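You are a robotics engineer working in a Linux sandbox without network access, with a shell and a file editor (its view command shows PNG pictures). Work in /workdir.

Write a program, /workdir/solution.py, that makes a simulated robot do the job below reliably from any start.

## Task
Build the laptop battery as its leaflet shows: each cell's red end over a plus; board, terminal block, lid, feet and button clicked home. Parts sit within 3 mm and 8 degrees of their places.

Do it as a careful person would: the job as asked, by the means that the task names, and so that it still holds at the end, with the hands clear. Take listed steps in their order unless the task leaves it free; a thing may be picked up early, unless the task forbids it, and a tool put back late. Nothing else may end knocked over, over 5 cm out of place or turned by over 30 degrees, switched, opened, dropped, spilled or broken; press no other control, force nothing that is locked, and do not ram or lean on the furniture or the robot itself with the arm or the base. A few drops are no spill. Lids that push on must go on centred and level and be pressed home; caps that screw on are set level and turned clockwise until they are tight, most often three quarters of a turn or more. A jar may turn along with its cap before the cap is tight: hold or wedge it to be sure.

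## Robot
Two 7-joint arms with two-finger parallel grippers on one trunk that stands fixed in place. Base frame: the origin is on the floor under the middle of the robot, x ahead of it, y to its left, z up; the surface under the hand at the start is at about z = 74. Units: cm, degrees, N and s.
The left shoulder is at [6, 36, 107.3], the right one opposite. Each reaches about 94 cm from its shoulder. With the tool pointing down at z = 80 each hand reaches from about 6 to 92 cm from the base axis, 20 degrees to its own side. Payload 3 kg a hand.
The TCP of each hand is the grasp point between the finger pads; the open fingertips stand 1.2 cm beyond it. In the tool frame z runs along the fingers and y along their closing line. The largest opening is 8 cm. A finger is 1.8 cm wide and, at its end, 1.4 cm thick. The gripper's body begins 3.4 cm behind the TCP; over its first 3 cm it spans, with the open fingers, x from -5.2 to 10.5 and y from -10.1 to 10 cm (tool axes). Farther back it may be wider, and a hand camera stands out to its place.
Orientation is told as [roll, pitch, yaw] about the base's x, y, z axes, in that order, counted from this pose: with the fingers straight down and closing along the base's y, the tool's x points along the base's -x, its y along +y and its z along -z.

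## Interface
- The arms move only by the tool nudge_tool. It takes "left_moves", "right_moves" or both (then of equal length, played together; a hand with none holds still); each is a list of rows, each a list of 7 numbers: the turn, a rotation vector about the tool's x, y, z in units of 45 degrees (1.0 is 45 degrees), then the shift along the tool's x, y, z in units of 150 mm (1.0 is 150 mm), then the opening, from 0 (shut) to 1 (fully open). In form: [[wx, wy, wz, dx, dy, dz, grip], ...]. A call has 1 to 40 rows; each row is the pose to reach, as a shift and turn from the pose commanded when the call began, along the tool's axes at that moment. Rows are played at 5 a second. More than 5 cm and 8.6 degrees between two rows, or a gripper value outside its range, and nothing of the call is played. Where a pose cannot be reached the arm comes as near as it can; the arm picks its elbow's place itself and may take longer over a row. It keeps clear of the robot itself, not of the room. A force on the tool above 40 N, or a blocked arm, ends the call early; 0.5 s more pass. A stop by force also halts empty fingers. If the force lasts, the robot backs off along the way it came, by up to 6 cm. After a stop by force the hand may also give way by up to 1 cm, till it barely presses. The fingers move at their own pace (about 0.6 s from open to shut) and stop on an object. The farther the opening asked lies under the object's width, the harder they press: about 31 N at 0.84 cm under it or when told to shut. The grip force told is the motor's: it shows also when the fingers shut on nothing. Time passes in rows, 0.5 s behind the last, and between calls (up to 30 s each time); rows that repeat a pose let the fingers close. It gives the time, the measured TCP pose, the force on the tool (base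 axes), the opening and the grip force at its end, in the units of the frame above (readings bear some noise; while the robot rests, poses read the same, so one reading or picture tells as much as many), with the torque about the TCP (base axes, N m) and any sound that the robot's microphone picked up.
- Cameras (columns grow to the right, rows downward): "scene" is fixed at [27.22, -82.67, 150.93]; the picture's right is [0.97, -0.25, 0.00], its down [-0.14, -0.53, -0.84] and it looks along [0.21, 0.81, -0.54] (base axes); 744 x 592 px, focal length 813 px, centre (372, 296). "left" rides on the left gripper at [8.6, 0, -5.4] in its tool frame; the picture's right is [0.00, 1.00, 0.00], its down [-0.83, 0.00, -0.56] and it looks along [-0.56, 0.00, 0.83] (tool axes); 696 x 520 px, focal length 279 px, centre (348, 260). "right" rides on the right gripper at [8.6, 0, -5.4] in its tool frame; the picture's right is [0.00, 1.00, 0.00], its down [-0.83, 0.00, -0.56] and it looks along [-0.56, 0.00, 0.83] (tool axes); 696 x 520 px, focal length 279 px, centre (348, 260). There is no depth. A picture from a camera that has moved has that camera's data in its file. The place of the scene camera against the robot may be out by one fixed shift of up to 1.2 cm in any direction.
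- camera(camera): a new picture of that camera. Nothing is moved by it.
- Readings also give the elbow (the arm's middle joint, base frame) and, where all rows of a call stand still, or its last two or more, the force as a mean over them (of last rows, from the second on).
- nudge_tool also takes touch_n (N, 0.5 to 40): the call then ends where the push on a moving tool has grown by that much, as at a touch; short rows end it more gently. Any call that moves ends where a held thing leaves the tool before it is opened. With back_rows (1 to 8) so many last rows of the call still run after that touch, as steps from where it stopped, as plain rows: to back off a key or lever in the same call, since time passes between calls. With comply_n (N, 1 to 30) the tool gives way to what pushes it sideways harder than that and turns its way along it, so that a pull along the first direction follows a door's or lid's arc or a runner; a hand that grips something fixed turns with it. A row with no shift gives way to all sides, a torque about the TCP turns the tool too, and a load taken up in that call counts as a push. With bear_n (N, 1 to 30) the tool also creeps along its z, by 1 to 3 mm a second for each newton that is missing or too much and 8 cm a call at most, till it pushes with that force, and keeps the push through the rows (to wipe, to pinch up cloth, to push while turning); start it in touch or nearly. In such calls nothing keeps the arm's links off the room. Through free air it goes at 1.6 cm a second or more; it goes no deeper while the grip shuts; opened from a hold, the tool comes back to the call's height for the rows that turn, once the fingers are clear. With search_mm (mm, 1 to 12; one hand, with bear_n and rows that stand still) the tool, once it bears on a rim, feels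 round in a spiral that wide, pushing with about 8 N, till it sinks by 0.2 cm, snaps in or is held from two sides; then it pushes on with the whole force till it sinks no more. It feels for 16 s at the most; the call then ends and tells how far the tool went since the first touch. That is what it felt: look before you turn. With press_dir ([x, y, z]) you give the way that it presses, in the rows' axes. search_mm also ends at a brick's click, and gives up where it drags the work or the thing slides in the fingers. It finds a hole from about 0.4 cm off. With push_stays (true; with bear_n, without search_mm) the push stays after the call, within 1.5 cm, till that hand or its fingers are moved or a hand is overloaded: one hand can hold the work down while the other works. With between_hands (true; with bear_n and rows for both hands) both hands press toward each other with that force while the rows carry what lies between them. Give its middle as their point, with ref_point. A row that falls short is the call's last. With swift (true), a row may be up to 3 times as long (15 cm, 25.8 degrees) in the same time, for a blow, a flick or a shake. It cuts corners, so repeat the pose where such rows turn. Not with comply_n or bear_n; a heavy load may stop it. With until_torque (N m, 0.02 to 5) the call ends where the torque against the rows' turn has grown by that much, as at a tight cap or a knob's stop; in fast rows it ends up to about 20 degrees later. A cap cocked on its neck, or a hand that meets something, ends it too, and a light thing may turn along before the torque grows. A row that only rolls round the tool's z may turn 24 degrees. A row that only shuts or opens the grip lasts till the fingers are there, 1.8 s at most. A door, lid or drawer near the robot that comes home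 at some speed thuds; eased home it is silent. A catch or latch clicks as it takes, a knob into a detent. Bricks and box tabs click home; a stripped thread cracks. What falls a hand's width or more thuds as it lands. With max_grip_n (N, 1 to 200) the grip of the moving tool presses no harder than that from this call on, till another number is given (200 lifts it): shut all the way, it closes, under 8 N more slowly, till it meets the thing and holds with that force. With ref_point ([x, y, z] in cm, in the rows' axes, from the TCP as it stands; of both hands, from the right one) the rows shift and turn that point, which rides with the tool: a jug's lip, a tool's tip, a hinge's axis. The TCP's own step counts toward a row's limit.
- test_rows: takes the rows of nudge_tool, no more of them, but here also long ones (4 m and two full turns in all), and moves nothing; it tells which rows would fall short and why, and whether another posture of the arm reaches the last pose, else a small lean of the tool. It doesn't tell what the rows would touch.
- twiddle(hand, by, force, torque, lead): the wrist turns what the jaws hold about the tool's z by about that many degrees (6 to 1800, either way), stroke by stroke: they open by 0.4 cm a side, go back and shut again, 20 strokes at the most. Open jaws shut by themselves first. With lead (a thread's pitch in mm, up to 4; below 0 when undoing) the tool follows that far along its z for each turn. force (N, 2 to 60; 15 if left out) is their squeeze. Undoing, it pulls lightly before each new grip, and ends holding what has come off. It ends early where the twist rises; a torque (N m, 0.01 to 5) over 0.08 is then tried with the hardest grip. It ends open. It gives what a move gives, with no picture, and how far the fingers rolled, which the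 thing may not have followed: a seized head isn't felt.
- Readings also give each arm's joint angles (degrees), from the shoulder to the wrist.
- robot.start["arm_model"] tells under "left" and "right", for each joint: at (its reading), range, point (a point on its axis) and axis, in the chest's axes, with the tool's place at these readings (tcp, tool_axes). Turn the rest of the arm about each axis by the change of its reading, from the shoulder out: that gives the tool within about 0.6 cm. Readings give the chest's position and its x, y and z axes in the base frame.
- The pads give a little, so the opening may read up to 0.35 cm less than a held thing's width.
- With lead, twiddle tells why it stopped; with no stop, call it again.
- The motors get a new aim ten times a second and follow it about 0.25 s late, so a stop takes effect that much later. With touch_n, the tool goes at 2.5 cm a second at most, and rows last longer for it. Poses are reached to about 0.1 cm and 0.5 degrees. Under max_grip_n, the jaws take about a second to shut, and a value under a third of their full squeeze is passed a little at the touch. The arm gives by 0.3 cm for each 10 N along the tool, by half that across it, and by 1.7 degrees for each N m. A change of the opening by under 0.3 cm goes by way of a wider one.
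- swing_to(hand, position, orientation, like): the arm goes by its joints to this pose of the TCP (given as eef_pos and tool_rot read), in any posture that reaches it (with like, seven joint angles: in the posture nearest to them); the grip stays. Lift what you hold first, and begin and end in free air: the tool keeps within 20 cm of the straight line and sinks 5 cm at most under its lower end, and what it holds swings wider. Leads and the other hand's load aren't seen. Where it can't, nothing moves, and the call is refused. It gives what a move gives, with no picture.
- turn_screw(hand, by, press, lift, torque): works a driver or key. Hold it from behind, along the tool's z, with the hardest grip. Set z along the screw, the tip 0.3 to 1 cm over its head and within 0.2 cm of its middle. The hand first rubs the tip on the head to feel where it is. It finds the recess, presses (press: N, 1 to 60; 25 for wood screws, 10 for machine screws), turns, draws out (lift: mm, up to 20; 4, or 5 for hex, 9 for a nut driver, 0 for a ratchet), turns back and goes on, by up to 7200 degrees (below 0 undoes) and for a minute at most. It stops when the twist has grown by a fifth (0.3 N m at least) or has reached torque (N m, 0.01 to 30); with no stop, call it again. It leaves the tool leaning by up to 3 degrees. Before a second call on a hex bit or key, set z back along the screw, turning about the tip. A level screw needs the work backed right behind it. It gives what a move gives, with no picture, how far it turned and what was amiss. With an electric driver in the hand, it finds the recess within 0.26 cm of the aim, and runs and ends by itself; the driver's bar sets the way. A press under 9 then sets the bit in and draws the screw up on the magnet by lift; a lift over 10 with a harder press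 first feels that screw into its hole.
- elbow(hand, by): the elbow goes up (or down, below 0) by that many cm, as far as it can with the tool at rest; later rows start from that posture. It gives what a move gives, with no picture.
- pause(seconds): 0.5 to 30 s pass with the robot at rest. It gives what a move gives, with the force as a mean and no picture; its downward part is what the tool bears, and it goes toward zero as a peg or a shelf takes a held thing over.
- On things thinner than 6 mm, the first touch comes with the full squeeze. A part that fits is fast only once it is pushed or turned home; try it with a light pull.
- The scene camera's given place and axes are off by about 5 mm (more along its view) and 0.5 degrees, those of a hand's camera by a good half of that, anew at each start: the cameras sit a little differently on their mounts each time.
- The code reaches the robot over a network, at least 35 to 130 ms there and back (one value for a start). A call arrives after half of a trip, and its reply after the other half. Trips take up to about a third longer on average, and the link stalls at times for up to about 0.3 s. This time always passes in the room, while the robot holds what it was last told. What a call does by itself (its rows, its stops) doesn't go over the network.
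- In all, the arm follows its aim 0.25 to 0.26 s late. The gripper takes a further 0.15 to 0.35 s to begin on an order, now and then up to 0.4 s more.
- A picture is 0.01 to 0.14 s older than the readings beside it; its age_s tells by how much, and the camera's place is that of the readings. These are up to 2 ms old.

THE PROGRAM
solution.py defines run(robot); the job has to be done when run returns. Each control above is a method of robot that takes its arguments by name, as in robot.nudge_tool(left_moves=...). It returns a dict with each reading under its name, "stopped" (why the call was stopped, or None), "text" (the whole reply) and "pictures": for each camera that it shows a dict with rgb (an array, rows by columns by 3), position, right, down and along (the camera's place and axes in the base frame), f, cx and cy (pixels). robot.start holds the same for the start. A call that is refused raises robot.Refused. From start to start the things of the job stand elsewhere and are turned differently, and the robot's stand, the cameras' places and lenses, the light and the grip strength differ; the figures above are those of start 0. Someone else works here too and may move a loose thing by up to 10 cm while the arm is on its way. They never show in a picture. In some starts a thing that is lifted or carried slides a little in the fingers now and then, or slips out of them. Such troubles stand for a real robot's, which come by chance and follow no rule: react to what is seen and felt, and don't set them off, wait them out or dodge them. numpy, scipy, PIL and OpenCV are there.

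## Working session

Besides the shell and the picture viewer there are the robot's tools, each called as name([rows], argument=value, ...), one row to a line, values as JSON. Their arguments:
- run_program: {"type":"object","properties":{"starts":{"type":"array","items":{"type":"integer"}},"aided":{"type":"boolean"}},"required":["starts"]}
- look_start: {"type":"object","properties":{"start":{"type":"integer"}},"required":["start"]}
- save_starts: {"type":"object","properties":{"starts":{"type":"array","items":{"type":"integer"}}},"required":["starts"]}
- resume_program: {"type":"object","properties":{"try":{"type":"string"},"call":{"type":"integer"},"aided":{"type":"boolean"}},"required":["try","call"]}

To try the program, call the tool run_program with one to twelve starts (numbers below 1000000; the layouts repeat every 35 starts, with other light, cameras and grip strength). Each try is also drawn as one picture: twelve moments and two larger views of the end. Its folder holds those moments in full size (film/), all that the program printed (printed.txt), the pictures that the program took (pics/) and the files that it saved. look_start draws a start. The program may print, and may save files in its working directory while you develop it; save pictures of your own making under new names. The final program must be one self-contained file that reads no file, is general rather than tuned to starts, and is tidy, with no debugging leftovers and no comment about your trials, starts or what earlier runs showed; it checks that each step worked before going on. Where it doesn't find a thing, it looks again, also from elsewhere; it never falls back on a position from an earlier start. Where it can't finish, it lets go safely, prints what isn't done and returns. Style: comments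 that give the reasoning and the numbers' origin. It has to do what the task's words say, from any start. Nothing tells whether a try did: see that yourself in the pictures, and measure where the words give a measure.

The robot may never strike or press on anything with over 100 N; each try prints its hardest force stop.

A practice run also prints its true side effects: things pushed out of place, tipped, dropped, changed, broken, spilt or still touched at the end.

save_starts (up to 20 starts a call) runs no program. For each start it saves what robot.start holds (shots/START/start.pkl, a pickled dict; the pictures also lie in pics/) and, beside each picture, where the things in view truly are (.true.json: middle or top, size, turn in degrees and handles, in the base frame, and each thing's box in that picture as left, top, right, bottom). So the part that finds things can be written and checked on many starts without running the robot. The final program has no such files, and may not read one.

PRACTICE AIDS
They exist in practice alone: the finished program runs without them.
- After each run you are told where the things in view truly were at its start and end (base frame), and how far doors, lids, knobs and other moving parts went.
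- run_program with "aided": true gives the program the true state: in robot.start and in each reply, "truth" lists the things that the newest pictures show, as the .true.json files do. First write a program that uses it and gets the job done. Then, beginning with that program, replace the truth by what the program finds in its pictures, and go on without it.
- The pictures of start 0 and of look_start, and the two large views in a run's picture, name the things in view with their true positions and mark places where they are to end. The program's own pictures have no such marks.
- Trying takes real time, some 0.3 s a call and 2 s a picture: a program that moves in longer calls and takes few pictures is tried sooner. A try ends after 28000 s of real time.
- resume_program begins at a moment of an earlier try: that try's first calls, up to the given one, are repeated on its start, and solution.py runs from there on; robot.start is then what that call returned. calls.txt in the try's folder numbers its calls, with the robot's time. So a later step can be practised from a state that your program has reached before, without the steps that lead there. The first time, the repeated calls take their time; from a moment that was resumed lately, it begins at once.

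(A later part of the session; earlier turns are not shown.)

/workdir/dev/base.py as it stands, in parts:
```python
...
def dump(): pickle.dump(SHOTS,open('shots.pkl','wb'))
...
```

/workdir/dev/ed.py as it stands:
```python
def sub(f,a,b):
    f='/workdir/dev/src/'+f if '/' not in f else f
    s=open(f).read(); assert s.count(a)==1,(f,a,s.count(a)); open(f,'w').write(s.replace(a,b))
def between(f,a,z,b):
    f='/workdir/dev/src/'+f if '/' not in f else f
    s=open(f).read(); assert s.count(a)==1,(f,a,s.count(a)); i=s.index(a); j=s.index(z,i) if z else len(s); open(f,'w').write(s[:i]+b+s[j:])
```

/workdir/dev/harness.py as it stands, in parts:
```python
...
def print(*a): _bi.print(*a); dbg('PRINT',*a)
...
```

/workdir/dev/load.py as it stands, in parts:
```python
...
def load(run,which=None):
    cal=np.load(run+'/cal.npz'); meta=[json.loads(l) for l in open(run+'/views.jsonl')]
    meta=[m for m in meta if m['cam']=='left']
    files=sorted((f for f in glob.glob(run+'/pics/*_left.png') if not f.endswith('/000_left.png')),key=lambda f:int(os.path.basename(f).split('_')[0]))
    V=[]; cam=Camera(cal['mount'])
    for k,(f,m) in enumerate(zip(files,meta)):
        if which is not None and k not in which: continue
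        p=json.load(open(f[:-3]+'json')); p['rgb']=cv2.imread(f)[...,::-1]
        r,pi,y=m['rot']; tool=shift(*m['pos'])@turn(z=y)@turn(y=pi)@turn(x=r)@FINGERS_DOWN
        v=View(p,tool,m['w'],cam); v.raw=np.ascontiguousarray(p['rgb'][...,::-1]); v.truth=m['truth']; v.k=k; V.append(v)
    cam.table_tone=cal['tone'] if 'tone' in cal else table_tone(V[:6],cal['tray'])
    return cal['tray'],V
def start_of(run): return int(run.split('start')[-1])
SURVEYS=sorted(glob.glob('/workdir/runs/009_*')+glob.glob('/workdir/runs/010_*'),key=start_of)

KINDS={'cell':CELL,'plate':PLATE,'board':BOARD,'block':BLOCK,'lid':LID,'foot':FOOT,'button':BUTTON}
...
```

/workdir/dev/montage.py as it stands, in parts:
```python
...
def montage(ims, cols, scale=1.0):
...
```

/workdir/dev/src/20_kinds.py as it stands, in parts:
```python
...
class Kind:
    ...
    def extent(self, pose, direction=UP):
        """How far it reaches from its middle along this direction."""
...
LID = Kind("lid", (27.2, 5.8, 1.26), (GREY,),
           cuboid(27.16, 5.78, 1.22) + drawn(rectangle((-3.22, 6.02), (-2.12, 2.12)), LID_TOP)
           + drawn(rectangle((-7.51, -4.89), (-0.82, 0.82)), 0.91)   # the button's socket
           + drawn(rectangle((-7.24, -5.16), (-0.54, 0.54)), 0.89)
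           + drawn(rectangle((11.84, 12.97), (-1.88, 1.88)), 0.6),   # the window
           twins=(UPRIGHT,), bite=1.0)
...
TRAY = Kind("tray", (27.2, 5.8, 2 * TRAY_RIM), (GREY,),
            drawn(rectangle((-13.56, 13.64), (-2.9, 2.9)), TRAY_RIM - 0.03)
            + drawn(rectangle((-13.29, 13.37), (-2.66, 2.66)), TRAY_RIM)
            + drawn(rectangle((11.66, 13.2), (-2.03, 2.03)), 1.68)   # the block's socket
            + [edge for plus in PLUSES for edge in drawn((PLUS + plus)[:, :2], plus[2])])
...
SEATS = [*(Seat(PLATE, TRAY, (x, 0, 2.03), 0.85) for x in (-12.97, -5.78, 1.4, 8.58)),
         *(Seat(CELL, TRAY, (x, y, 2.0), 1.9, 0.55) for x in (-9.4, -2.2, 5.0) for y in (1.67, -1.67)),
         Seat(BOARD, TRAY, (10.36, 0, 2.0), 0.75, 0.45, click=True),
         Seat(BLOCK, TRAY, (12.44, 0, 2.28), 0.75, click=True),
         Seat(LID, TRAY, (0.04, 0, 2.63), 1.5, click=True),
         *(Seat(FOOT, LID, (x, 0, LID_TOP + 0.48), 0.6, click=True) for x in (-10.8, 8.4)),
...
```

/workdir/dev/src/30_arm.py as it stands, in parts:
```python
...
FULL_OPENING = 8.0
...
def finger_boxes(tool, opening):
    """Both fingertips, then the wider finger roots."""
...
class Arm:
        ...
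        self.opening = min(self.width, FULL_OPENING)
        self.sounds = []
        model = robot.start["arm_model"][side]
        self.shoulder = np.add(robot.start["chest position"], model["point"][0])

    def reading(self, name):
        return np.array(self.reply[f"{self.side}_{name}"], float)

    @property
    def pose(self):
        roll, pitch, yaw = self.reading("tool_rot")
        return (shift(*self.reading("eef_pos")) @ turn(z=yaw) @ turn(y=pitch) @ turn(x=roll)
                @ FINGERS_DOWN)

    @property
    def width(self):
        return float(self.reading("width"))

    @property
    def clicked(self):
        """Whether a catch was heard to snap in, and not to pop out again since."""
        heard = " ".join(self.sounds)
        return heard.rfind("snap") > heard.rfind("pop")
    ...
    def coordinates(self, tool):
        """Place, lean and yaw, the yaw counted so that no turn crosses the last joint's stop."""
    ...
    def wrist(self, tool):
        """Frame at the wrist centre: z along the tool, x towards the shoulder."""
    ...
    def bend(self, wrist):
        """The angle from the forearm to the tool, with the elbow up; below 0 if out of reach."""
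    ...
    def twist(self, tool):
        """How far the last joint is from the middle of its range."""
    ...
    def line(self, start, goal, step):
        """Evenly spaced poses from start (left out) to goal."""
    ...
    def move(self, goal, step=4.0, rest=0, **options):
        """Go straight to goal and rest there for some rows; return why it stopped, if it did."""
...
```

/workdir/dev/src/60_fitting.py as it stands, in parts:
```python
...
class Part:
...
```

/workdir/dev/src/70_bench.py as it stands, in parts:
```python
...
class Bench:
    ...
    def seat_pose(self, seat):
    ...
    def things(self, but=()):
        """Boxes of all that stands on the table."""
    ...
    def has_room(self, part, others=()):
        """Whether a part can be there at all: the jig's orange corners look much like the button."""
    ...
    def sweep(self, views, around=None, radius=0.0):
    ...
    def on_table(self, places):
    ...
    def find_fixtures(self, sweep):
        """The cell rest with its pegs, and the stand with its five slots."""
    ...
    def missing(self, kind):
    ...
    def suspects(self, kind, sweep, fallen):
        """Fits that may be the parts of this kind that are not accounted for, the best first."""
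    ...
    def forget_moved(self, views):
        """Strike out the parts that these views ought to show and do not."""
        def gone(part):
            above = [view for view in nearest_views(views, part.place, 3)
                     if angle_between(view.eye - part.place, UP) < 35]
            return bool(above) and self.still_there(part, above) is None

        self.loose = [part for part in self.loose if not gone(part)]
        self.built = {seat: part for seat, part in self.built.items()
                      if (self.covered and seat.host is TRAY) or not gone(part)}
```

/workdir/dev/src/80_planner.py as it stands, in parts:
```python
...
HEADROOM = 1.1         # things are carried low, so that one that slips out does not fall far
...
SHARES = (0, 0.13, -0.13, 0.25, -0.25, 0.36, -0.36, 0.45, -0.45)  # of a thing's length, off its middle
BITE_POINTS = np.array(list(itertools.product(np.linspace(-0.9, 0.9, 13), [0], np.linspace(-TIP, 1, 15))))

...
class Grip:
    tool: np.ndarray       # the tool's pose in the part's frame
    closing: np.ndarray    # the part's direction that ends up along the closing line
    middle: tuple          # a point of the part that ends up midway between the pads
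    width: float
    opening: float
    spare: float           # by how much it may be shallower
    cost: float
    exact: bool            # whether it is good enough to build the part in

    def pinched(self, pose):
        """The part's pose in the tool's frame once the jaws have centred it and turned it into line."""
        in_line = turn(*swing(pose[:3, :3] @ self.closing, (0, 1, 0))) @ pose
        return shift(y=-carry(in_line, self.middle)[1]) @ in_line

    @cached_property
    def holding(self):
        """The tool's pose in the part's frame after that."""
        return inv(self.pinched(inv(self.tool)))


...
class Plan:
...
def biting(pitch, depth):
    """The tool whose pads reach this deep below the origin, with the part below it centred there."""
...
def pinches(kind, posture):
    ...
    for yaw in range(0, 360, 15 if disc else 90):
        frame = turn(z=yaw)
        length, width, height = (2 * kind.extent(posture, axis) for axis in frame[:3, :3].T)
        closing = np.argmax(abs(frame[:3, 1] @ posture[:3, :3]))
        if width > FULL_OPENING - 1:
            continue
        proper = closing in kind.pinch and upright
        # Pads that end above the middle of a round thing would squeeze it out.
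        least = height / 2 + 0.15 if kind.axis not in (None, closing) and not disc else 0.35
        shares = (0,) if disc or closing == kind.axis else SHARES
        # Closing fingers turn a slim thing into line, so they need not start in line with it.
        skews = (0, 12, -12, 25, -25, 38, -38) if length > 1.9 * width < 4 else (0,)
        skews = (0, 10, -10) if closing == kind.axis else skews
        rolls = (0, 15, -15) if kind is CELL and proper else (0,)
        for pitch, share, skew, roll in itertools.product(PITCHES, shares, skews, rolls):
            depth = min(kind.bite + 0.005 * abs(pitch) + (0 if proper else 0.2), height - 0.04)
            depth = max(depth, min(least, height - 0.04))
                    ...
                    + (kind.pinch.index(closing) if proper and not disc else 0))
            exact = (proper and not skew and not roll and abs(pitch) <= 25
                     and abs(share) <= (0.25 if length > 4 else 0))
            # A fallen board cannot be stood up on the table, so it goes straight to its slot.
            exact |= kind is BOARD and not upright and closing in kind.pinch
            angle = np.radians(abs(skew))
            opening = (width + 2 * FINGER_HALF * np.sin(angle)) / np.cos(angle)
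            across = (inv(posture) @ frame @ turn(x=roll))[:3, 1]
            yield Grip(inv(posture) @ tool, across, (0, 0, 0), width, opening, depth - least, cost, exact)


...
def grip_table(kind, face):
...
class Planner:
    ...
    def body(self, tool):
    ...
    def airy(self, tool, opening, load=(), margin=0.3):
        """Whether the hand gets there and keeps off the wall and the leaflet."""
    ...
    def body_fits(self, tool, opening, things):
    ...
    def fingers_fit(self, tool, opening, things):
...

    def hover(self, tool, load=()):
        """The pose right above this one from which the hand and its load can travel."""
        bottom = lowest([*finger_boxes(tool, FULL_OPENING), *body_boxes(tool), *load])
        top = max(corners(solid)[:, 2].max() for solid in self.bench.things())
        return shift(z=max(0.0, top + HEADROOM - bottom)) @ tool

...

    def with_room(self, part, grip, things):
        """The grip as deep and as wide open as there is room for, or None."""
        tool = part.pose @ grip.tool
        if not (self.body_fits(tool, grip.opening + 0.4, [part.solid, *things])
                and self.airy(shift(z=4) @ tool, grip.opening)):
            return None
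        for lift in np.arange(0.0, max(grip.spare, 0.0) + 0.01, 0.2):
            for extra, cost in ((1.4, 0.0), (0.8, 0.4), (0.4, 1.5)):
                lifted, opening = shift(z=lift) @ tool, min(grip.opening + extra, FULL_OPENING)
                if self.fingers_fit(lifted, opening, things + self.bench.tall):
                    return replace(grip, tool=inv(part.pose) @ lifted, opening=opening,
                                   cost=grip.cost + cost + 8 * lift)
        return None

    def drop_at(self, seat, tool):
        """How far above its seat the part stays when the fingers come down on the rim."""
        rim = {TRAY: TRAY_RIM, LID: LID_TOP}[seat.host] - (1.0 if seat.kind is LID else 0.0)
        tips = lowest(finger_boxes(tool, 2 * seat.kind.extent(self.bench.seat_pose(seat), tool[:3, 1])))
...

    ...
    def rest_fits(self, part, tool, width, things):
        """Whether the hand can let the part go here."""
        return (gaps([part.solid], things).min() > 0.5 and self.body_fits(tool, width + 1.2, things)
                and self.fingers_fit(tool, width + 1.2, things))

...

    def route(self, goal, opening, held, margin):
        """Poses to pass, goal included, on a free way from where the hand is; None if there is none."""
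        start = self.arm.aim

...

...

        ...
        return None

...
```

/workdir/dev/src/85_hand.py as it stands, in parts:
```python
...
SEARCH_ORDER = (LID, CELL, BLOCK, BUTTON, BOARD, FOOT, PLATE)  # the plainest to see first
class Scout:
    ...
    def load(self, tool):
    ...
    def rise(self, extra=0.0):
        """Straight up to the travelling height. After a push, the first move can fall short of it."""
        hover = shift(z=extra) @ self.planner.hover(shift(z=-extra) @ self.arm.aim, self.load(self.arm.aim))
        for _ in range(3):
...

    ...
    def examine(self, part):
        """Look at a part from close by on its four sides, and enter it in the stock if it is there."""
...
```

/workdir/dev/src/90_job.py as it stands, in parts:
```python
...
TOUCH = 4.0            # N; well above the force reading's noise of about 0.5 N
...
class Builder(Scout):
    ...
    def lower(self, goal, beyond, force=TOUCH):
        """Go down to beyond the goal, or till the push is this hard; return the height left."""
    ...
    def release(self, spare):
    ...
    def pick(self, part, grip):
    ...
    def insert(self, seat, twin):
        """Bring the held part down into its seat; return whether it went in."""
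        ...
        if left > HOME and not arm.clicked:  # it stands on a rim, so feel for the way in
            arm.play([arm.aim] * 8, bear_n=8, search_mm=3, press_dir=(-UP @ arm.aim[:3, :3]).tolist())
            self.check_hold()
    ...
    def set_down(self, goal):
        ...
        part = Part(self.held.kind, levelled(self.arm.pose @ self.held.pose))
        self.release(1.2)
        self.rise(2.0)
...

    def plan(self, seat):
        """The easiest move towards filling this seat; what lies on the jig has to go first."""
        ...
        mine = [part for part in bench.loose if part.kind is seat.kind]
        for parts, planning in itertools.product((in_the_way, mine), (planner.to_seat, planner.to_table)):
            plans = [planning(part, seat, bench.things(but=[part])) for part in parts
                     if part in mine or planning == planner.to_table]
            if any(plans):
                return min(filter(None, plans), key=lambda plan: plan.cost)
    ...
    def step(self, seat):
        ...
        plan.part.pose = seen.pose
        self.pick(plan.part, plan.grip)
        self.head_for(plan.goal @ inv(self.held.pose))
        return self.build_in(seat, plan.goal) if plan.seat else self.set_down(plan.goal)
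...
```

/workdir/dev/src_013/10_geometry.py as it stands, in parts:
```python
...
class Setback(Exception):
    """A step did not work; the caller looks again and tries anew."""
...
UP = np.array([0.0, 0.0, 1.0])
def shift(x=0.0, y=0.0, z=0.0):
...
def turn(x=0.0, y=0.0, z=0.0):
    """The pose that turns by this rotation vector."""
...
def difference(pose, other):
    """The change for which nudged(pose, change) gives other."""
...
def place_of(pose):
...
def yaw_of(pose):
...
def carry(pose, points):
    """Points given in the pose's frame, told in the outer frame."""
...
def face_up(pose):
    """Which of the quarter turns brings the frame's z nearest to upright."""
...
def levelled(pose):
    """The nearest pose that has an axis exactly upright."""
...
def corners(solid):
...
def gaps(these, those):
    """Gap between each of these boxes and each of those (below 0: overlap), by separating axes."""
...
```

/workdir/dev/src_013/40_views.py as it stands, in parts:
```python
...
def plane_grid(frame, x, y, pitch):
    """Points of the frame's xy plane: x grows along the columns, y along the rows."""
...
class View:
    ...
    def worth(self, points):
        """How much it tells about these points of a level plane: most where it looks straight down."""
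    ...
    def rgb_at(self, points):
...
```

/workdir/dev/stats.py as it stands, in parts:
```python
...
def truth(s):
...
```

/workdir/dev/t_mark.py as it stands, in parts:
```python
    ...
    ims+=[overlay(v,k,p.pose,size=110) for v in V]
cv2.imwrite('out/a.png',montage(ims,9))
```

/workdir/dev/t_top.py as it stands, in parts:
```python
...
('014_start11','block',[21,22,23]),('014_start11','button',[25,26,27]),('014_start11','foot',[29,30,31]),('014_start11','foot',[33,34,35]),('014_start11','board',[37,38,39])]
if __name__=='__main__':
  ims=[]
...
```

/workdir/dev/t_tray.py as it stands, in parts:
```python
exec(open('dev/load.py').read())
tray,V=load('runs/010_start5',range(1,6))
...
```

```bash
cd /workdir && python - <<'E'
exec(open('dev/ed.py').read())
sub('85_hand.py','shift(z=extra) @ self.planner.hover(shift(z=-extra) @ self.arm.aim, self.load(self.arm.aim))','self.planner.hover(self.arm.aim, self.load(self.arm.aim), extra)')
sub('80_planner.py','def hover(self, tool, load=()):','def hover(self, tool, load=(), extra=0.0):')
sub('80_planner.py','top + HEADROOM - bottom','top + HEADROOM + extra - bottom')
sub('70_bench.py','(self.covered and seat.host is TRAY)','(self.covered and seat.host is TRAY and seat.kind is not LID)')
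E
rm -f out/bench_*.pkl
cat > dev/t_plan.py <<'E'
exec(open('dev/load.py').read())
class FakeRobot:
    def __init__(s,n): s.start=pickle.load(open(f'shots/{n%35}/start.pkl','rb'))
def bench_of(run):
    f='out/bench_%d.pkl'%start_of(run)
    if not os.path.exists(f):
        tray,V=load(run,range(20)); B=Bench(V,tray); S=B.sweep(V); B.find_fixtures(S)
        for k in SEARCH_ORDER:
            for p in B.suspects(k,S,False):
                if B.missing(k) and B.has_room(p): B.loose.append(p)
        d=dict(B.__dict__); d['loose']=[(p.kind.name,p.pose) for p in B.loose]; d['hosts']=None; pickle.dump(d,open(f,'wb'))
    d=pickle.load(open(f,'rb')); B=Bench.__new__(Bench); B.__dict__=d
    B.loose=[Part(KINDS[n.split()[-1]],P) for n,P in d['loose']]; B.hosts={TRAY:B.frame}; B.hosts[LID]=B.seat_pose(SEATS[12]); return B
def builder_of(run):
    b=Builder(FakeRobot(start_of(run))); b.bench=bench_of(run); b.planner=Planner(b.arm,b.bench); return b
def describe(plan,b):
    c=b.arm.coordinates(plan.part.pose@plan.grip.tool); return '%s%.1f'%('' if plan.seat else 'R(u%.0f v%.0f d%.0f lean%.0f w%.1f)'%(*carry(inv(b.bench.frame),plan.part.place)[:2],norm((plan.part.place-b.arm.shoulder)[:2]),norm(c[3:6]),plan.grip.width),plan.grip.cost)
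def simulate(b,seats):
    B,PL,arm=b.bench,b.planner,b.arm; line=''
    for seat in seats:
        line+=' '+seat.kind.name.split()[-1][:2]+':'
        for it in range(5):
            try: plan=b.plan(seat)
            except Setback:
                p=[p for p in B.loose if p.kind is seat.kind][0]; line+='FAIL(u%.1f v%.1f d%.0f yaw%.0f)'%(*carry(inv(B.frame),p.place)[:2],norm((p.place-arm.shoulder)[:2]),yaw_of(p.pose)); B.loose.remove(p); break
            line+=describe(plan,b); held=Part(seat.kind,inv(plan.grip.holding))
            for P,g,h in ((plan.part.pose,plan.grip.tool,None),(plan.goal,plan.grip.holding,held)):
                g=PL.hover(P@g,[(P,seat.kind.half)] if h else []); r=PL.route(g,plan.grip.opening,h,0.3); arm.aim=g
                line+='NOROUTE%s%s'%(arm.coordinates(g).round(),PL.airy(g,4)) if r is None else '~'*(len(r)-1)
            plan.part.pose=plan.goal if plan.seat else levelled(plan.goal)
            if plan.seat: B.loose.remove(plan.part); B.built[seat]=plan.part; break
        else: line+='LOOP'
    return line.replace(':0.0','')
if __name__=='__main__':
  runs={start_of(r)%35:r for r in sorted(glob.glob('runs/*'))[::-1] if r>'runs/009' and os.path.exists(r+'/cal.npz') and len(glob.glob(r+'/pics/*left.png'))>18}
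  for s in sorted(runs)[int(sys.argv[1])::2] if len(sys.argv)==2 else map(int,sys.argv[2:]):
    b=builder_of(runs[s]); t0=time.time(); print(s,simulate(b,SEATS),'%.0fs'%(time.time()-t0),flush=True)
E
echo 'def dbg(*a): pass' >> dev/load.py
(OMP_NUM_THREADS=1 python dev/t_plan.py 0 > out/g0.txt 2>&1 & OMP_NUM_THREADS=1 python dev/t_plan.py 1 > out/g1.txt 2>&1; wait); cat out/g0.txt out/g1.txt | cut -c1-260
```

```text
0  pl pl pl pl ce ce ce ce:0.8 ce:4.6 ce:R(u-33 v20 d80 lean33 w1.8)6.9~~0.0 bo bl li fo fo bu 2s
2  pl pl pl pl ce ce ce:R(u-23 v14 d67 lean0 w6.5)0.00.0 ce:R(u-5 v7 d61 lean0 w6.5)0.00.0 ce:R(u-33 v-4 d50 lean33 w6.5)2.80.0 ce:R(u-31 v20 d74 lean0 w1.8)4.9~~~0.0 bo bl li:5.0 fo fo bu:1.8 4s
4  pl pl pl pl ce ce:2.3 ce:3.6 ce:R(u-18 v3 d46 lean0 w6.5)0.00.0 ce:R(u-7 v-20 d27 lean18 w6.5)1.50.0 ce:R(u-23 v-20 d23 lean25 w6.5)2.10.0 bo bl li:5.0 fo fo bu 3s
6  pl pl pl pl ce ce:1.6 ce:R(u-35 v-0 d59 lean10 w6.5)0.80.0 ce:R(u-34 v10 d69 lean10 w6.5)0.80.0 ce:R(u-18 v16 d73 lean18 w6.5)1.50.0 ce:FAIL(u-23.5 v22.3 d80 yaw-98) bo bl li:5.0 fo fo:0.8 bu:0.8 6s
8  pl pl:0.8 pl:1.5 pl:R(u9 v-14 d42 lean31 w5.2)6.80.0 ce ce ce:1.5 ce:1.5 ce:R(u-7 v17 d61 lean0 w6.5)0.03.0 ce:R(u-33 v-13 d32 lean25 w1.8)3.60.0~ bo bl:R(u-16 v-20 d23 lean31 w3.6)2.60.0 li:5.0~~ fo fo bu 2s
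10  pl pl pl pl:3.6 ce ce ce:1.6 ce:R(u-11 v6 d69 lean0 w6.5)0.00.0 ce:R(u-35 v4 d69 lean10 w6.5)0.80.0 ce:FAIL(u-28.8 v22.9 d87 yaw-177) bo bl li:5.0 fo fo bu 7s
12  pl pl pl pl:R(u-20 v12 d69 lean10 w1.9)0.0R(u14 v-12 d54 lean31 w5.2)5.30.0 ce ce:1.5 ce:3.0 ce:R(u-36 v4 d65 lean18 w6.5)1.50.0 ce:R(u-33 v-14 d47 lean33 w6.5)2.80.0 ce:R(u-34 v-4 d57 lean18 w6.5)3.20.0 bo bl li:0.8 fo fo bu 2s
17  pl pl pl pl:R(u-19 v3 d50 lean3 w1.9)3.0R(u23 v11 d59 lean31 w5.2)5.3~~0.0 ce ce ce ce:3.6 ce:R(u-32 v-11 d45 lean18 w6.5)1.50.0 ce:R(u-36 v2 d57 lean25 w6.5)2.10.0 bo bl:R(u5 v-19 d25 lean25 w1.0)2.10.0 li fo fo bu:1.5 2s
25  pl pl pl:3.1 pl:R(u-29 v-10 d49 lean5 w1.9)1.6R(u20 v-17 d57 lean31 w5.2)5.30.0 ce ce ce:0.8 ce:2.1 ce:R(u-35 v8 d67 lean10 w6.5)0.80.0 ce:FAIL(u-31.4 v16.2 d75 yaw-110) bo bl li:1.5 fo fo bu 3s
1  pl pl pl pl ce~~ ce:0.8 ce:2.3 ce:R(u-13 v6 d60 lean0 w6.5)0.00.0 ce:R(u-34 v-16 d39 lean25 w6.5)2.10.0 ce:R(u-34 v-3 d51 lean42 w6.5)3.50.0 bo bl li:5.0~~ fo fo bu:2.4 3s
3  pl pl pl:2.9 pl:R(u26 v13 d89 lean42 w0.5)5.70.0 ce ce ce ce:R(u-5 v-21 d45 lean0 w6.5)0.00.0 ce:R(u-34 v-4 d60 lean0 w6.5)0.00.0 ce:R(u-34 v16 d80 lean10 w1.8)0.80.0 bo bl li:1.5 fo fo bu 3s
5  pl pl pl pl:0.8 ce ce:0.8 ce:0.8 ce:1.5 ce:R(u-30 v-18 d36 lean18 w6.5)1.50.0 ce:R(u-34 v-9 d46 lean33 w1.8)7.50.0 bo bl li:5.0 fo fo bu:0.4 3s
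7  pl pl pl pl:R(u-33 v-17 d42 lean25 w0.5)5.60.0 ce ce ce ce~~~ ce ce:R(u-33 v-7 d52 lean18 w6.5)1.50.0 bo bl li:5.0 fo fo bu 2s
9  pl pl pl pl ce ce ce ce:0.8 ce:R(u-24 v22 d80 lean10 w1.8)0.80.0 ce:R(u-34 v-15 d47 lean31 w6.5)2.60.0 bo bl li:5.0 fo fo bu 2s
11  pl pl pl pl ce ce ce ce:1.5 ce:R(u-31 v-17 d53 lean0 w6.5)0.40.0 ce:R(u-35 v15 d85 lean42 w6.5)5.20.0 bo bl li:2.3 fo:0.8 fo:1.5 bu 1s
13  pl pl pl pl:0.8 ce ce:0.8 ce:2.0 ce:R(u-34 v6 d51 lean10 w6.5)2.50.0 ce:R(u-13 v-20 d23 lean33 w1.8)2.80.0 ce:R(u-36 v-11 d35 lean42 w1.8)10.40.0 bo bl li:5.0 fo fo bu 5s
21  pl pl pl pl:FAIL(u-9.4 v-7.3 d61 yaw156) ce ce ce ce:1.6 ce:1.5 ce:R(u-27 v15 d83 lean18 w6.5)1.50.0 bo bl li:FAIL(u2.6 v13.6 d85 yaw93) fo fo bu:1.8 3s
31  pl pl pl:1.8 pl:R(u4 v-14 d51 lean10 w1.9)1.9R(u28 v-17 d59 lean31 w5.2)5.30.0 ce ce ce:0.8 ce:2.3 ce:R(u-33 v-9 d58 lean0 w6.5)0.00.8 ce:R(u-22 v16 d79 lean10 w6.5)0.80.0 bo bl li fo fo bu 2s
```

```bash
cd /workdir && cat > dev/t_map.py <<'E'
__name__='x'
exec(open('dev/t_plan.py').read())
runs={start_of(r)%35:r for r in sorted(glob.glob('runs/*'))[::-1] if r>'runs/009' and os.path.exists(r+'/cal.npz') and len(glob.glob(r+'/pics/*left.png'))>18}
def top(s):
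    tray,V=load(runs[s],range(20)); B=bench_of(runs[s]); p=0.14
    g=plane_grid(tray@shift(z=.5),(-42,32),(-25,32),p)[::-1]
    w=np.array([v.worth(g)**2 for v in V]); im=sum(v.rgb_at(g)*x[...,None] for v,x in zip(V,w))/(w.sum(0)[...,None]+1e-30)
    im=np.ascontiguousarray((255*(im[...,::-1]/255)**0.7).astype(np.uint8))
    M,h=B.tall[1]; c=carry(inv(tray)@M,[(-h[0],-h[1],h[2]),(h[0],-h[1],h[2]),(h[0],h[1],h[2]),(-h[0],h[1],h[2])])
    cv2.polylines(im,[np.int32(np.c_[c[:,0]+42,32-c[:,1]]/p)],True,(0,0,255)); cv2.putText(im,str(s),(5,20),0,.7,(0,0,255),2)
    print(s,tray[:2,3].round(1),c.round(1).tolist())
    return im
if len(sys.argv)>1: cv2.imwrite('out/a.png',montage([top(int(s)) for s in sys.argv[1:]],2))
E
OMP_NUM_THREADS=1 python dev/t_map.py 6 10 25 21
```

```text
6 [63.7 15.5] [[-17.1, 16.4, 0.5], [24.8, 17.8, 0.5], [24.4, 32.5, 26.3], [-17.6, 31.2, 26.3]]
10 [68.7 20.5] [[-21.2, 16.7, 0.6], [20.6, 20.5, 0.6], [19.3, 35.3, 26.3], [-22.5, 31.4, 26.3]]
25 [63.7 15.5] [[-33.5, 21.7, 0.5], [8.5, 20.5, 0.6], [8.9, 35.3, 26.4], [-33.1, 36.5, 26.3]]
21 [73.7 15.5] [[-15.7, 21.3, 0.6], [26.3, 23.1, 0.6], [25.7, 37.9, 26.3], [-16.3, 36.1, 26.3]]
```

View /workdir/out/a.png

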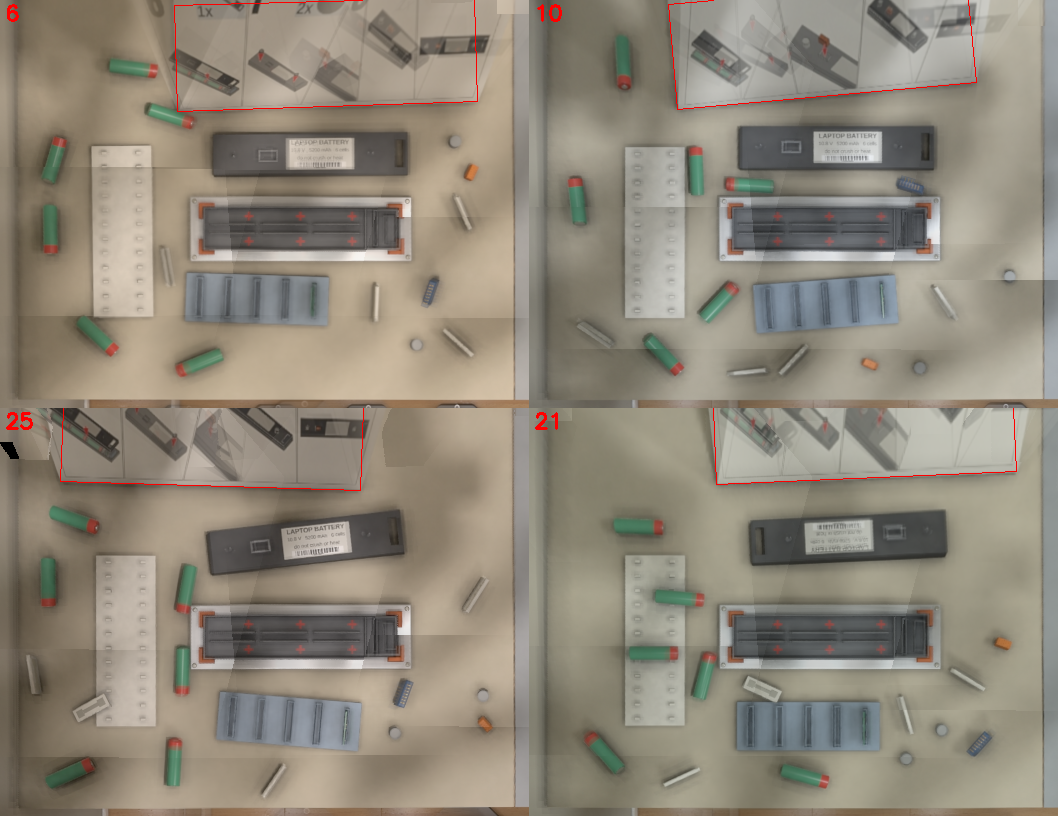

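```bash
cd /workdir && cat > dev/t_why.py <<'E'
import sys; args=sys.argv[1:]; sys.argv=sys.argv[:1]
exec(open('dev/t_map.py').read())
np.set_printoptions(suppress=True,linewidth=200)
for a in args:
    s,u,v=map(float,a.split(',')); b=builder_of(runs[int(s)]); B,P,arm=b.bench,b.planner,b.arm
    p=min(B.loose,key=lambda p:norm(carry(inv(B.frame),p.place)[:2]-(u,v)))
    order=[x.kind for x in SEATS]
    B.loose=[q for q in B.loose if q is p or order.index(q.kind)>order.index(p.kind)]
    th=B.things([p]); R=[]
    for g in grip_table(p.kind,face_up(p.pose)):
        t=p.pose@g.tool; w=arm.wrist(t); span=72-1.3-norm(arm.shoulder-place_of(w))
        tall=gaps(P.body(t)+finger_boxes(t,g.opening+.4),B.tall); low=gaps(P.body(t),[B.table,p.solid]+th).min()
        fin=max(gaps(finger_boxes(shift(z=l)@t,g.opening+.4)+finger_boxes(shift(z=l)@t,g.opening+.7),th).min() for l in (0,max(0,g.spare)))
        m=[span,arm.bend(w)/10 if span>0 else 9,(148-abs(arm.twist(t)))/10,tall[:,0].min()-.3,tall[:,1].min()-.3,(low-.1)*10,(fin-.02)*10]
        R.append((min(m),m,tall.argmin(0),arm.coordinates(t)[3:].round(),g))
    R.sort(key=lambda r:-r[0]); print(a,p.kind.name,(p.place-B.frame[2,3]*UP).round(2),'feasible',sum(r[0]>0 for r in R),sum(P.with_room(p,r[4],th) is not None for r in R if r[0]>0),'span bend twist wall leaflet low fingers')
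    for r in R[:3]: print('  ',np.round(r[1],1),r[2],r[3],round(r[4].width,1),round(r[4].cost,1))
E
OMP_NUM_THREADS=1 python dev/t_why.py 6,-23.5,22.3 10,-28.8,22.9 25,-31.4,16.2 21,-9.4,-7.3 21,2.6,13.6
```

```text
6,-23.5,22.3 cell [85.98 38.99  0.9 ] feasible 141 65 span bend twist wall leaflet low fingers
   [ 2.8  4.6 12.9  3.3  2.9 17.6 59.3] [2 1] [ -2. -15.   0. -60.] 1.8 10.0
   [ 2.7  4.6 12.9  2.7  3.4 17.6 60.2] [2 1] [ -2. -15.   0. -60.] 1.8 10.5
   [ 3.9  3.9 12.9  2.7  3.  13.1 56.7] [2 1] [-11. -20.   0. -61.] 1.8 10.2
10,-28.8,22.9 cell [91.56 49.32  0.93] feasible 8 7 span bend twist wall leaflet low fingers
   [ 1.6  3.9 14.6  1.1  2.1 12.9 43.9] [0 0] [ -4. -24.   0. -38.] 1.8 13.1
   [ 1.   4.1 14.6  1.1  1.7 12.9 49.3] [0 0] [ -4. -24.   0. -38.] 1.8 12.6
   [ 2.4  3.1 13.8  1.4  0.8 11.  51.3] [0 0] [  2. -28.   0. -26.] 1.8 10.9
25,-31.4,16.2 cell [79.99 46.89  0.9 ] feasible 204 121 span bend twist wall leaflet low fingers
   [11.2  2.3  3.9  2.4  2.5 30.5 23.2] [0 0] [  13.  -21.    0. -148.] 1.8 11.1
   [11.2  2.3  7.7  2.4  2.5 10.1 23.2] [0 0] [ 13. -21.   0.  32.] 1.8 11.1
   [ 9.8  3.2  3.9  2.2  2.  31.5 23.1] [0 0] [  10.  -15.    0. -148.] 1.8 10.5
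21,-9.4,-7.3 contact plate [66.34 24.92  0.52] feasible 101 0 span bend twist wall leaflet low fingers
   [17.6  4.1  5.2 24.9 21.1  4.2  2.5] [0 0] [21. -8.  0. 38.] 1.9 8.9
   [17.6  4.1  6.4 24.9 21.1  4.2  2.5] [0 0] [  21.   -8.    0. -142.] 1.9 8.9
   [11.9  6.4  9.1 20.3 17.8  3.5  2.5] [2 0] [  -4.   16.    0. -113.] 1.9 2.3
21,2.6,13.6 lid [87.34 12.94  0.67] feasible 0 0 span bend twist wall leaflet low fingers
   [-2.   9.   0.3  4.  -0.3 17.7 24.5] [4 0] [-25.  -1.   0.  93.] 5.8 4.8
   [-2.   9.  11.3  4.  -0.3  8.5 24.5] [4 0] [-25.  -1.   0. -87.] 5.8 4.8
   [-2.   9.   0.3  6.3 -0.1 21.7 24.4] [4 0] [-18.  -1.   0.  93.] 5.8 4.2
```

```bash
cd /workdir && python - <<'E'
exec(open('dev/ed.py').read())
f='80_planner.py'
between(f,'    def with_room(','    def drop_at','''    def with_room(self, part, grip, things):
        """The grip as deep and as wide open as there is room for, or None."""
        # A part that is propped up a little can also be gripped as if it lay level.
        level = levelled(part.pose)
        for frame in (part.pose, level)[:1 + (3 < norm(difference(level, part.pose)[3:]) < 25)]:
            tool = frame @ grip.tool
            if not (self.body_fits(tool, grip.opening + 0.4, [part.solid, *things])
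                    and self.airy(shift(z=4) @ tool, grip.opening)):
                continue
            for lift, (extra, cost) in itertools.product(np.linspace(0, grip.spare, 2 + int(grip.spare / 0.2)), GAPES):
                lifted, opening = shift(z=lift) @ tool, min(grip.opening + extra, FULL_OPENING)
                if self.fingers_fit(lifted, opening, things + self.bench.tall):
                    return replace(grip, tool=inv(part.pose) @ lifted, opening=opening,
                                   cost=grip.cost + cost + 8 * lift)
        return None

''')
sub(f,'BITE_POINTS = np','GAPES = ((1.4, 0.0), (0.8, 0.4), (0.4, 1.5))  # opening beyond the thing\'s width, and its cost\nBITE_POINTS = np')
sub(f,'width, opening, depth - least, cost, exact)','width, opening, max(depth - least, 0), cost, exact)')
sub(f,'and not disc else 0.35','and not disc else 0.28')
sub(f,'''self.body_fits(tool, width + 1.2, things)
                and self.fingers_fit(tool, width + 1.2, things))''','''self.body_fits(tool, width + 1, things)
                and self.fingers_fit(tool, width + 0.4, things))''')
sub(f,'''    def route(''','''    def drawn_out(self, part, _seat, things):
        """A plan that draws the part over the table, under the shut fingertips, to where it can be gripped."""
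        kind, face = part.kind, face_up(part.pose)
        if kind.axis is not None and abs(part.pose[2, kind.axis]) < 0.7:
            return None  # it would roll away
        top = shift(*part.place + kind.extent(levelled(part.pose)) * UP)
        tools = [top @ turn(z=yaw) @ biting(pitch, 0.01)
                 for pitch in (0, 25, -25, 42) for yaw in sorted(range(-180, 180, 30), key=abs)]
        for distance, yaw in itertools.product((3, 6, 10, 14, 1.5), range(0, 360, 15)):
            way = [shift(*carry(turn(z=yaw), (along, 0, 0))) for along in np.linspace(0, distance, 8)]
            moved = Part(kind, way[-1] @ part.pose)
            room = gaps([(step @ part.pose, kind.half) for step in way], things + self.bench.tall).min(1)
            if (room.min() < min(room[0], 0) - 0.15 or not self.bench.on_table(corners(moved.solid)).all()
                    or not any(self.with_room(moved, grip, things) for grip in grip_table(kind, face)[:200])):
                continue
            for tool in tools:
                if all(self.body_fits(step @ tool, 0, things) and self.fingers_fit(shift(z=0.1) @ step @ tool, 0, things)
                       for step in (shift(z=4), *way)):
                    return Plan(part, Grip(inv(part.pose) @ tool), distance, moved.pose)
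        return None

    def route(''')
between(f,'    closing: np.ndarray ','\n    def pinched','''    closing: tuple = None  # the part's direction that ends up along the closing line, if it is pinched
    middle: tuple = None   # a point of the part that ends up midway between the pads
    width: float = 0.0
    opening: float = 0.0
    spare: float = 0.0     # by how much it may be shallower
    cost: float = 0.0
    exact: bool = False    # whether it is good enough to build the part in
''')
f='90_job.py'
sub(f,'self.release(1.2)','self.release(0.8)')
between(f,'        for parts, planning in','            if any(plans)','''        ways = (planner.to_seat, planner.to_table, planner.drawn_out)
        for parts, way in itertools.product((in_the_way, mine), ways):
            plans = [way(part, seat, bench.things(but=[part])) for part in parts
                     if part in mine or way != planner.to_seat]
''')
sub(f,'''        self.pick(plan.part, plan.grip)
''','''        if plan.grip.closing is None:
            return self.draw_out(plan)
        self.pick(plan.part, plan.grip)
''')
sub(f,'''    def plan(self, seat):''','''    def draw_out(self, plan):
        arm = self.arm
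        if abs(self.lower(plan.part.pose @ plan.grip.tool, 0.5)) > 0.4:
            raise Setback(f"the fingertips did not come down on the {plan.part.kind.name}")
        self.bench.loose.remove(plan.part)
        arm.move(plan.goal @ inv(plan.part.pose) @ arm.aim, step=0.5, bear_n=TOUCH, press_dir=arm.downward)
        self.target = None
        self.rise(2.0)
        self.examine(Part(plan.part.kind, plan.goal))

    def plan(self, seat):''')
sub(f,'press_dir=(-UP @ arm.aim[:3, :3]).tolist()','press_dir=arm.downward')
sub('30_arm.py','''    @property
    def clicked''','''    @property
    def downward(self):
        """Straight down, in the axes that rows are given in."""
        return (-self.aim[2, :3]).tolist()

    @property
    def clicked''')
E
sed -i "s/held=Part(seat.kind,inv(plan.grip.holding))/\n            if plan.grip.closing is None: line+='DRAG%s'%(carry(inv(B.frame),place_of(plan.goal))[:2].round(),); plan.part.pose=plan.goal; continue\n            held=Part(seat.kind,inv(plan.grip.holding))/" dev/t_plan.py
OMP_NUM_THREADS=1 python dev/t_plan.py x 6 10 25 21; python - <<'E'
import sys; sys.path.insert(0,'/workdir/dev')
from stats import truth
for s in range(35):
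    o=[(t['name'].split()[-1],t['centre'][2],t['tilt']) for t in truth(s) if t['tilt']>3 and 'cell' not in t['name']]
    if o: print(s,o)
E
```

```text
6  pl pl pl pl ce ce:1.6 ce:R(u-35 v-0 d59 lean10 w6.5)0.80.0 ce:R(u-34 v10 d69 lean10 w6.5)0.80.0 ce:R(u-18 v16 d73 lean18 w6.5)1.50.0 ce:R(u-23 v22 d80 lean15 w1.8)4.0~~~~0.0 bo bl li:5.0 fo fo:0.8 bu:0.8 3s
10  pl pl pl pl:3.6 ce ce ce:2.0 ce:R(u-11 v6 d69 lean0 w6.5)0.00.0 ce:R(u-35 v4 d69 lean10 w6.5)0.80.0 ce:R(u-29 v23 d87 lean23 w1.8)13.4~~0.0 bo bl li:5.0 fo fo bu 8s
25  pl pl pl:3.1 pl:R(u-29 v-10 d49 lean5 w1.9)2.1R(u20 v-17 d57 lean31 w5.2)5.30.0 ce ce ce:0.8 ce:2.1 ce:R(u-35 v8 d67 lean10 w6.5)0.80.0 ce:R(u-31 v16 d75 lean15 w1.8)4.80.0 bo bl li:1.5 fo fo bu 3s
21  pl pl pl pl:R(u-9 v-7 d61 lean18 w5.2)4.3R(u29 v-17 d71 lean31 w5.2)5.30.0 ce ce ce ce:1.5 ce:2.0 ce:R(u-27 v15 d83 lean15 w1.8)4.00.0 bo bl li:R(u3 v14 d85 lean25 w0.0)0.0DRAG[ 0. 12.]R(u0 v12 d82 lean10 w5.8)3.50.0 fo fo bu:1.8 4s
1 [('plate', 75.5, 4)]
7 [('plate', 75.5, 5)]
8 [('plate', 74.2, 90)]
12 [('plate', 74.7, 100)]
17 [('plate', 74.6, 94)]
18 [('plate', 75.2, 6), ('plate', 75.3, 8)]
19 [('plate', 75.2, 7)]
20 [('plate', 75.2, 7)]
21 [('plate', 74.5, 109)]
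22 [('plate', 75.5, 6)]
25 [('plate', 74.6, 94)]
29 [('plate', 75.2, 5)]
31 [('plate', 74.7, 91)]
34 [('plate', 74.2, 90)]
```

```bash
cd /workdir && ./mk
```

```text
(no output)
```

run_program(starts=[8,21,5], aided=true)

```text
start 8: the program ran to its end; ended at 803 s after 529 calls; force stops 0; side effects: none; picture: runs/015_start8/film.png
truly, at the start (base frame, cm): battery cell middle [68.5, 44.4, 74.9], turned 32.0 degrees; battery cell middle [34.0, 39.6, 75.1], turned 33.0 degrees; battery cell middle [57.9, 31.0, 74.9], turned -25.0 degrees; battery cell middle [65.6, 22.5, 74.9], turned -106.0 degrees; battery cell middle [52.2, 50.2, 74.9], turned 110.0 degrees; battery cell middle [35.5, 48.3, 74.9], turned 138.0 degrees; contact plate middle [35.0, 6.1, 74.2], turned -123.0 degrees; contact plate middle [29.9, 23.6, 74.9], turned 31.0 degrees; contact plate middle [38.6, 33.2, 74.9], turned -95.0 degrees; contact plate middle [29.0, 15.1, 74.9], turned -175.0 degrees; protection board middle [36.2, 10.5, 75.4], turned -90.0 degrees; terminal block middle [28.4, 31.1, 75.2], turned -159.0 degrees; battery lid middle [61.9, 3.5, 74.9], turned 99.0 degrees; battery foot middle [42.8, 5.3, 74.5], turned 90.0 degrees; battery foot middle [42.7, 18.3, 74.5], turned -35.0 degrees; release button middle [38.4, 1.7, 74.6], turned 15.0 degrees
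truly, at the end (base frame, cm): battery cell middle [47.1, 17.7, 76.0], turned -90.0 degrees; battery cell middle [47.0, 24.8, 76.0], turned -90.0 degrees; battery cell middle [50.4, 24.8, 76.0], turned -90.0 degrees; battery cell middle [50.5, 17.6, 76.0], turned -90.0 degrees; battery cell middle [45.7, 50.8, 74.9], turned 14.0 degrees; battery cell middle [35.5, 48.3, 74.9], turned 138.0 degrees; contact plate middle [48.8, 6.9, 76.0], turned -90.0 degrees; contact plate middle [48.8, 14.1, 76.0], turned 88.0 degrees; contact plate middle [48.8, 28.5, 76.0], turned -90.0 degrees; contact plate middle [48.7, 21.3, 76.0], turned -90.0 degrees; protection board middle [36.2, 10.6, 75.4], turned -90.0 degrees; terminal block middle [28.4, 31.1, 75.2], turned -159.0 degrees; battery lid middle [61.9, 3.5, 74.9], turned 99.0 degrees; battery foot middle [42.8, 5.3, 74.5], turned 90.0 degrees; battery foot middle [42.7, 18.3, 74.5], turned -35.0 degrees; release button middle [38.4, 1.7, 74.6], turned 15.0 degrees
Looking again, as the hand did not arrive (stopped in row 1 (left hand): the held thing left the tool; the commanded pose is now the measured one).
Looking again, as the cell is no longer where it was.
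Looking again, as the cell is no longer where it was.
Looking again, as the cell is no longer where it was.
Looking again, as the cell is no longer where it was.
Looking again, as the hand did not arrive (stopped in row 8 (left hand): the arm was blocked (forearm on something outside); the commanded pose is now the measured one).
Looking again, as the hand did not arrive (stopped in row 2 (left hand): the held thing left the tool; the commanded pose is now the measured one).
Looking again, as the cell is no longer where it was.
Looking again, as the cell is no longer where it was.
Looking again, as the cell is no longer where it was.
Looking again, as the cell is not seen in its place.
Not built in: cell, cell, cell, board, terminal block, lid, foot, foot, button.

start 21: the program ran to its end; ended at 504 s after 346 calls; force stops 0; side effects: none; picture: runs/015_start21/film.png
truly, at the start (base frame, cm): battery cell middle [68.2, 33.0, 74.9], turned -15.0 degrees; battery cell middle [54.1, 18.9, 74.9], turned -105.0 degrees; battery cell middle [71.2, 40.0, 75.3], turned -90.0 degrees; battery cell middle [79.0, 36.5, 75.3], turned -95.0 degrees; battery cell middle [57.4, 46.9, 74.9], turned 41.0 degrees; battery cell middle [88.9, 42.0, 74.9], turned -92.0 degrees; contact plate middle [66.4, 24.9, 74.5], turned 155.0 degrees; contact plate middle [67.8, -3.7, 74.9], turned -31.0 degrees; contact plate middle [62.9, 4.9, 74.9], turned -74.0 degrees; contact plate middle [53.9, 36.3, 74.9], turned 25.0 degrees; protection board middle [61.2, 10.5, 75.4], turned -90.0 degrees; terminal block middle [58.6, -5.7, 75.2], turned 48.0 degrees; battery lid middle [87.4, 12.9, 74.9], turned 93.0 degrees; battery foot middle [60.7, -0.2, 74.5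], turned 36.0 degrees; battery foot middle [56.7, 4.7, 74.5], turned 74.0 degrees; release button middle [72.7, -8.7, 74.6], turned 70.0 degrees
truly, at the end (base frame, cm): battery cell middle [68.2, 33.0, 74.9], turned -15.0 degrees; battery cell middle [54.1, 18.9, 74.9], turned -105.0 degrees; battery cell middle [71.2, 40.0, 75.3], turned -90.0 degrees; battery cell middle [79.0, 36.5, 75.3], turned -95.0 degrees; battery cell middle [57.4, 46.9, 74.9], turned 41.0 degrees; battery cell middle [88.9, 42.0, 74.9], turned -92.0 degrees; contact plate middle [64.7, 5.1, 74.2], turned -145.0 degrees; contact plate middle [73.8, 14.1, 76.0], turned -90.0 degrees; contact plate middle [73.7, 28.5, 76.0], turned -90.0 degrees; contact plate middle [73.7, 21.3, 76.0], turned 90.0 degrees; protection board middle [61.2, 10.6, 75.4], turned -90.0 degrees; terminal block middle [59.7, -4.8, 74.5], turned -143.0 degrees; battery lid middle [87.4, 12.9, 74.9], turned 93.0 degrees; battery foot middle [60.7, -0.2, 74.5], turned 36.0 degrees; battery foot middle [56.7, 4.7, 74.5], turned 74.0 degrees; release button middle [72.7, -8.7, 74.6], turned 70.0 degrees
Looking again, as the hand did not arrive (stopped in row 8 (left hand): the arm was blocked (forearm on something outside); the commanded pose is now the measured one).
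Looking again, as the fingers met something beside the contact plate.
Looking again, as the contact plate is not in the fingers.
Looking again, as the contact plate is no longer where it was.
Not built in: contact plate, cell, cell, cell, cell, cell, cell, board, terminal block, lid, foot, foot, button.

start 5: the program ran to its end; ended at 749 s after 507 calls; force stops 0; side effects: none; picture: runs/015_start5/film.png
truly, at the start (base frame, cm): battery cell middle [38.6, 35.8, 74.9], turned 171.0 degrees; battery cell middle [58.4, 46.1, 75.2], turned 102.0 degrees; battery cell middle [74.5, 44.9, 74.9], turned 111.0 degrees; battery cell middle [49.8, 50.0, 74.9], turned -34.0 degrees; battery cell middle [64.6, 50.0, 74.9], turned 86.0 degrees; battery cell middle [40.8, 45.4, 74.9], turned -170.0 degrees; contact plate middle [60.5, 38.7, 75.3], turned 155.0 degrees; contact plate middle [44.8, 29.7, 75.4], turned -105.0 degrees; contact plate middle [72.6, -10.7, 74.9], turned 49.0 degrees; contact plate middle [64.3, 34.0, 74.9], turned 97.0 degrees; protection board middle [43.5, 12.4, 75.4], turned -90.0 degrees; terminal block middle [45.5, -4.8, 75.2], turned -92.0 degrees; battery lid middle [73.5, 16.8, 74.9], turned -90.0 degrees; battery foot middle [55.2, -3.8, 74.5], turned 40.0 degrees; battery foot middle [72.5, -0.1, 74.5], turned 90.0 degrees; release button middle [51.5, 0.2, 74.6], turned 131.0 degrees
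truly, at the end (base frame, cm): battery cell middle [60.5, 24.9, 76.0], turned -90.0 degrees; battery cell middle [44.0, -11.1, 74.9], turned 142.0 degrees; battery cell middle [57.1, 25.0, 76.0], turned -90.0 degrees; battery cell middle [49.8, 50.0, 74.9], turned -34.0 degrees; battery cell middle [64.6, 50.0, 74.9], turned 86.0 degrees; contact plate middle [58.7, 28.5, 76.0], turned 90.0 degrees; protection board middle [43.5, 12.4, 75.4], turned -90.0 degrees; terminal block middle [45.5, -4.8, 75.2], turned -92.0 degrees; battery lid middle [73.5, 16.8, 74.9], turned -90.0 degrees; battery foot middle [55.2, -3.8, 74.5], turned 40.0 degrees; battery foot middle [72.5, -0.1, 74.5], turned 90.0 degrees; release button middle [51.5, 0.2, 74.6], turned 131.0 degrees; battery shell middle [58.7, 15.5, 75.4], turned -90.0 degrees; slotted stand middle [43.5, 20.4, 74.6], turned -90.0 degrees; cell rest middle [58.2, 40.0, 74.3], turned -90.0 degrees; battery leaflet middle [90.2, 20.2, 87.3], turned -86.0 degrees
Looking again, as the cell is no longer where it was.
Looking again, as the cell is no longer where it was.
Looking again, as the cell is no longer where it was.
Looking again, as the cell is no longer where it was.
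Looking again, as the cell is no longer where it was.
Looking again, as the cell is no longer where it was.
Looking again, as the cell is not seen in its place.
Looking again, as the cell is no longer where it was.
Looking again, as the cell is no longer where it was.
Looking again, as the hand did not arrive (out of reach).
Looking again, as the fingers met something beside the cell.
Looking again, as the cell is no longer where it was.
Looking again, as the hand did not arrive (stopped in row 8 (left hand): the held thing left the tool; the commanded pose is now the measured one).
Not built in: cell, cell, cell, board, terminal block, lid, foot, foot, button.
```

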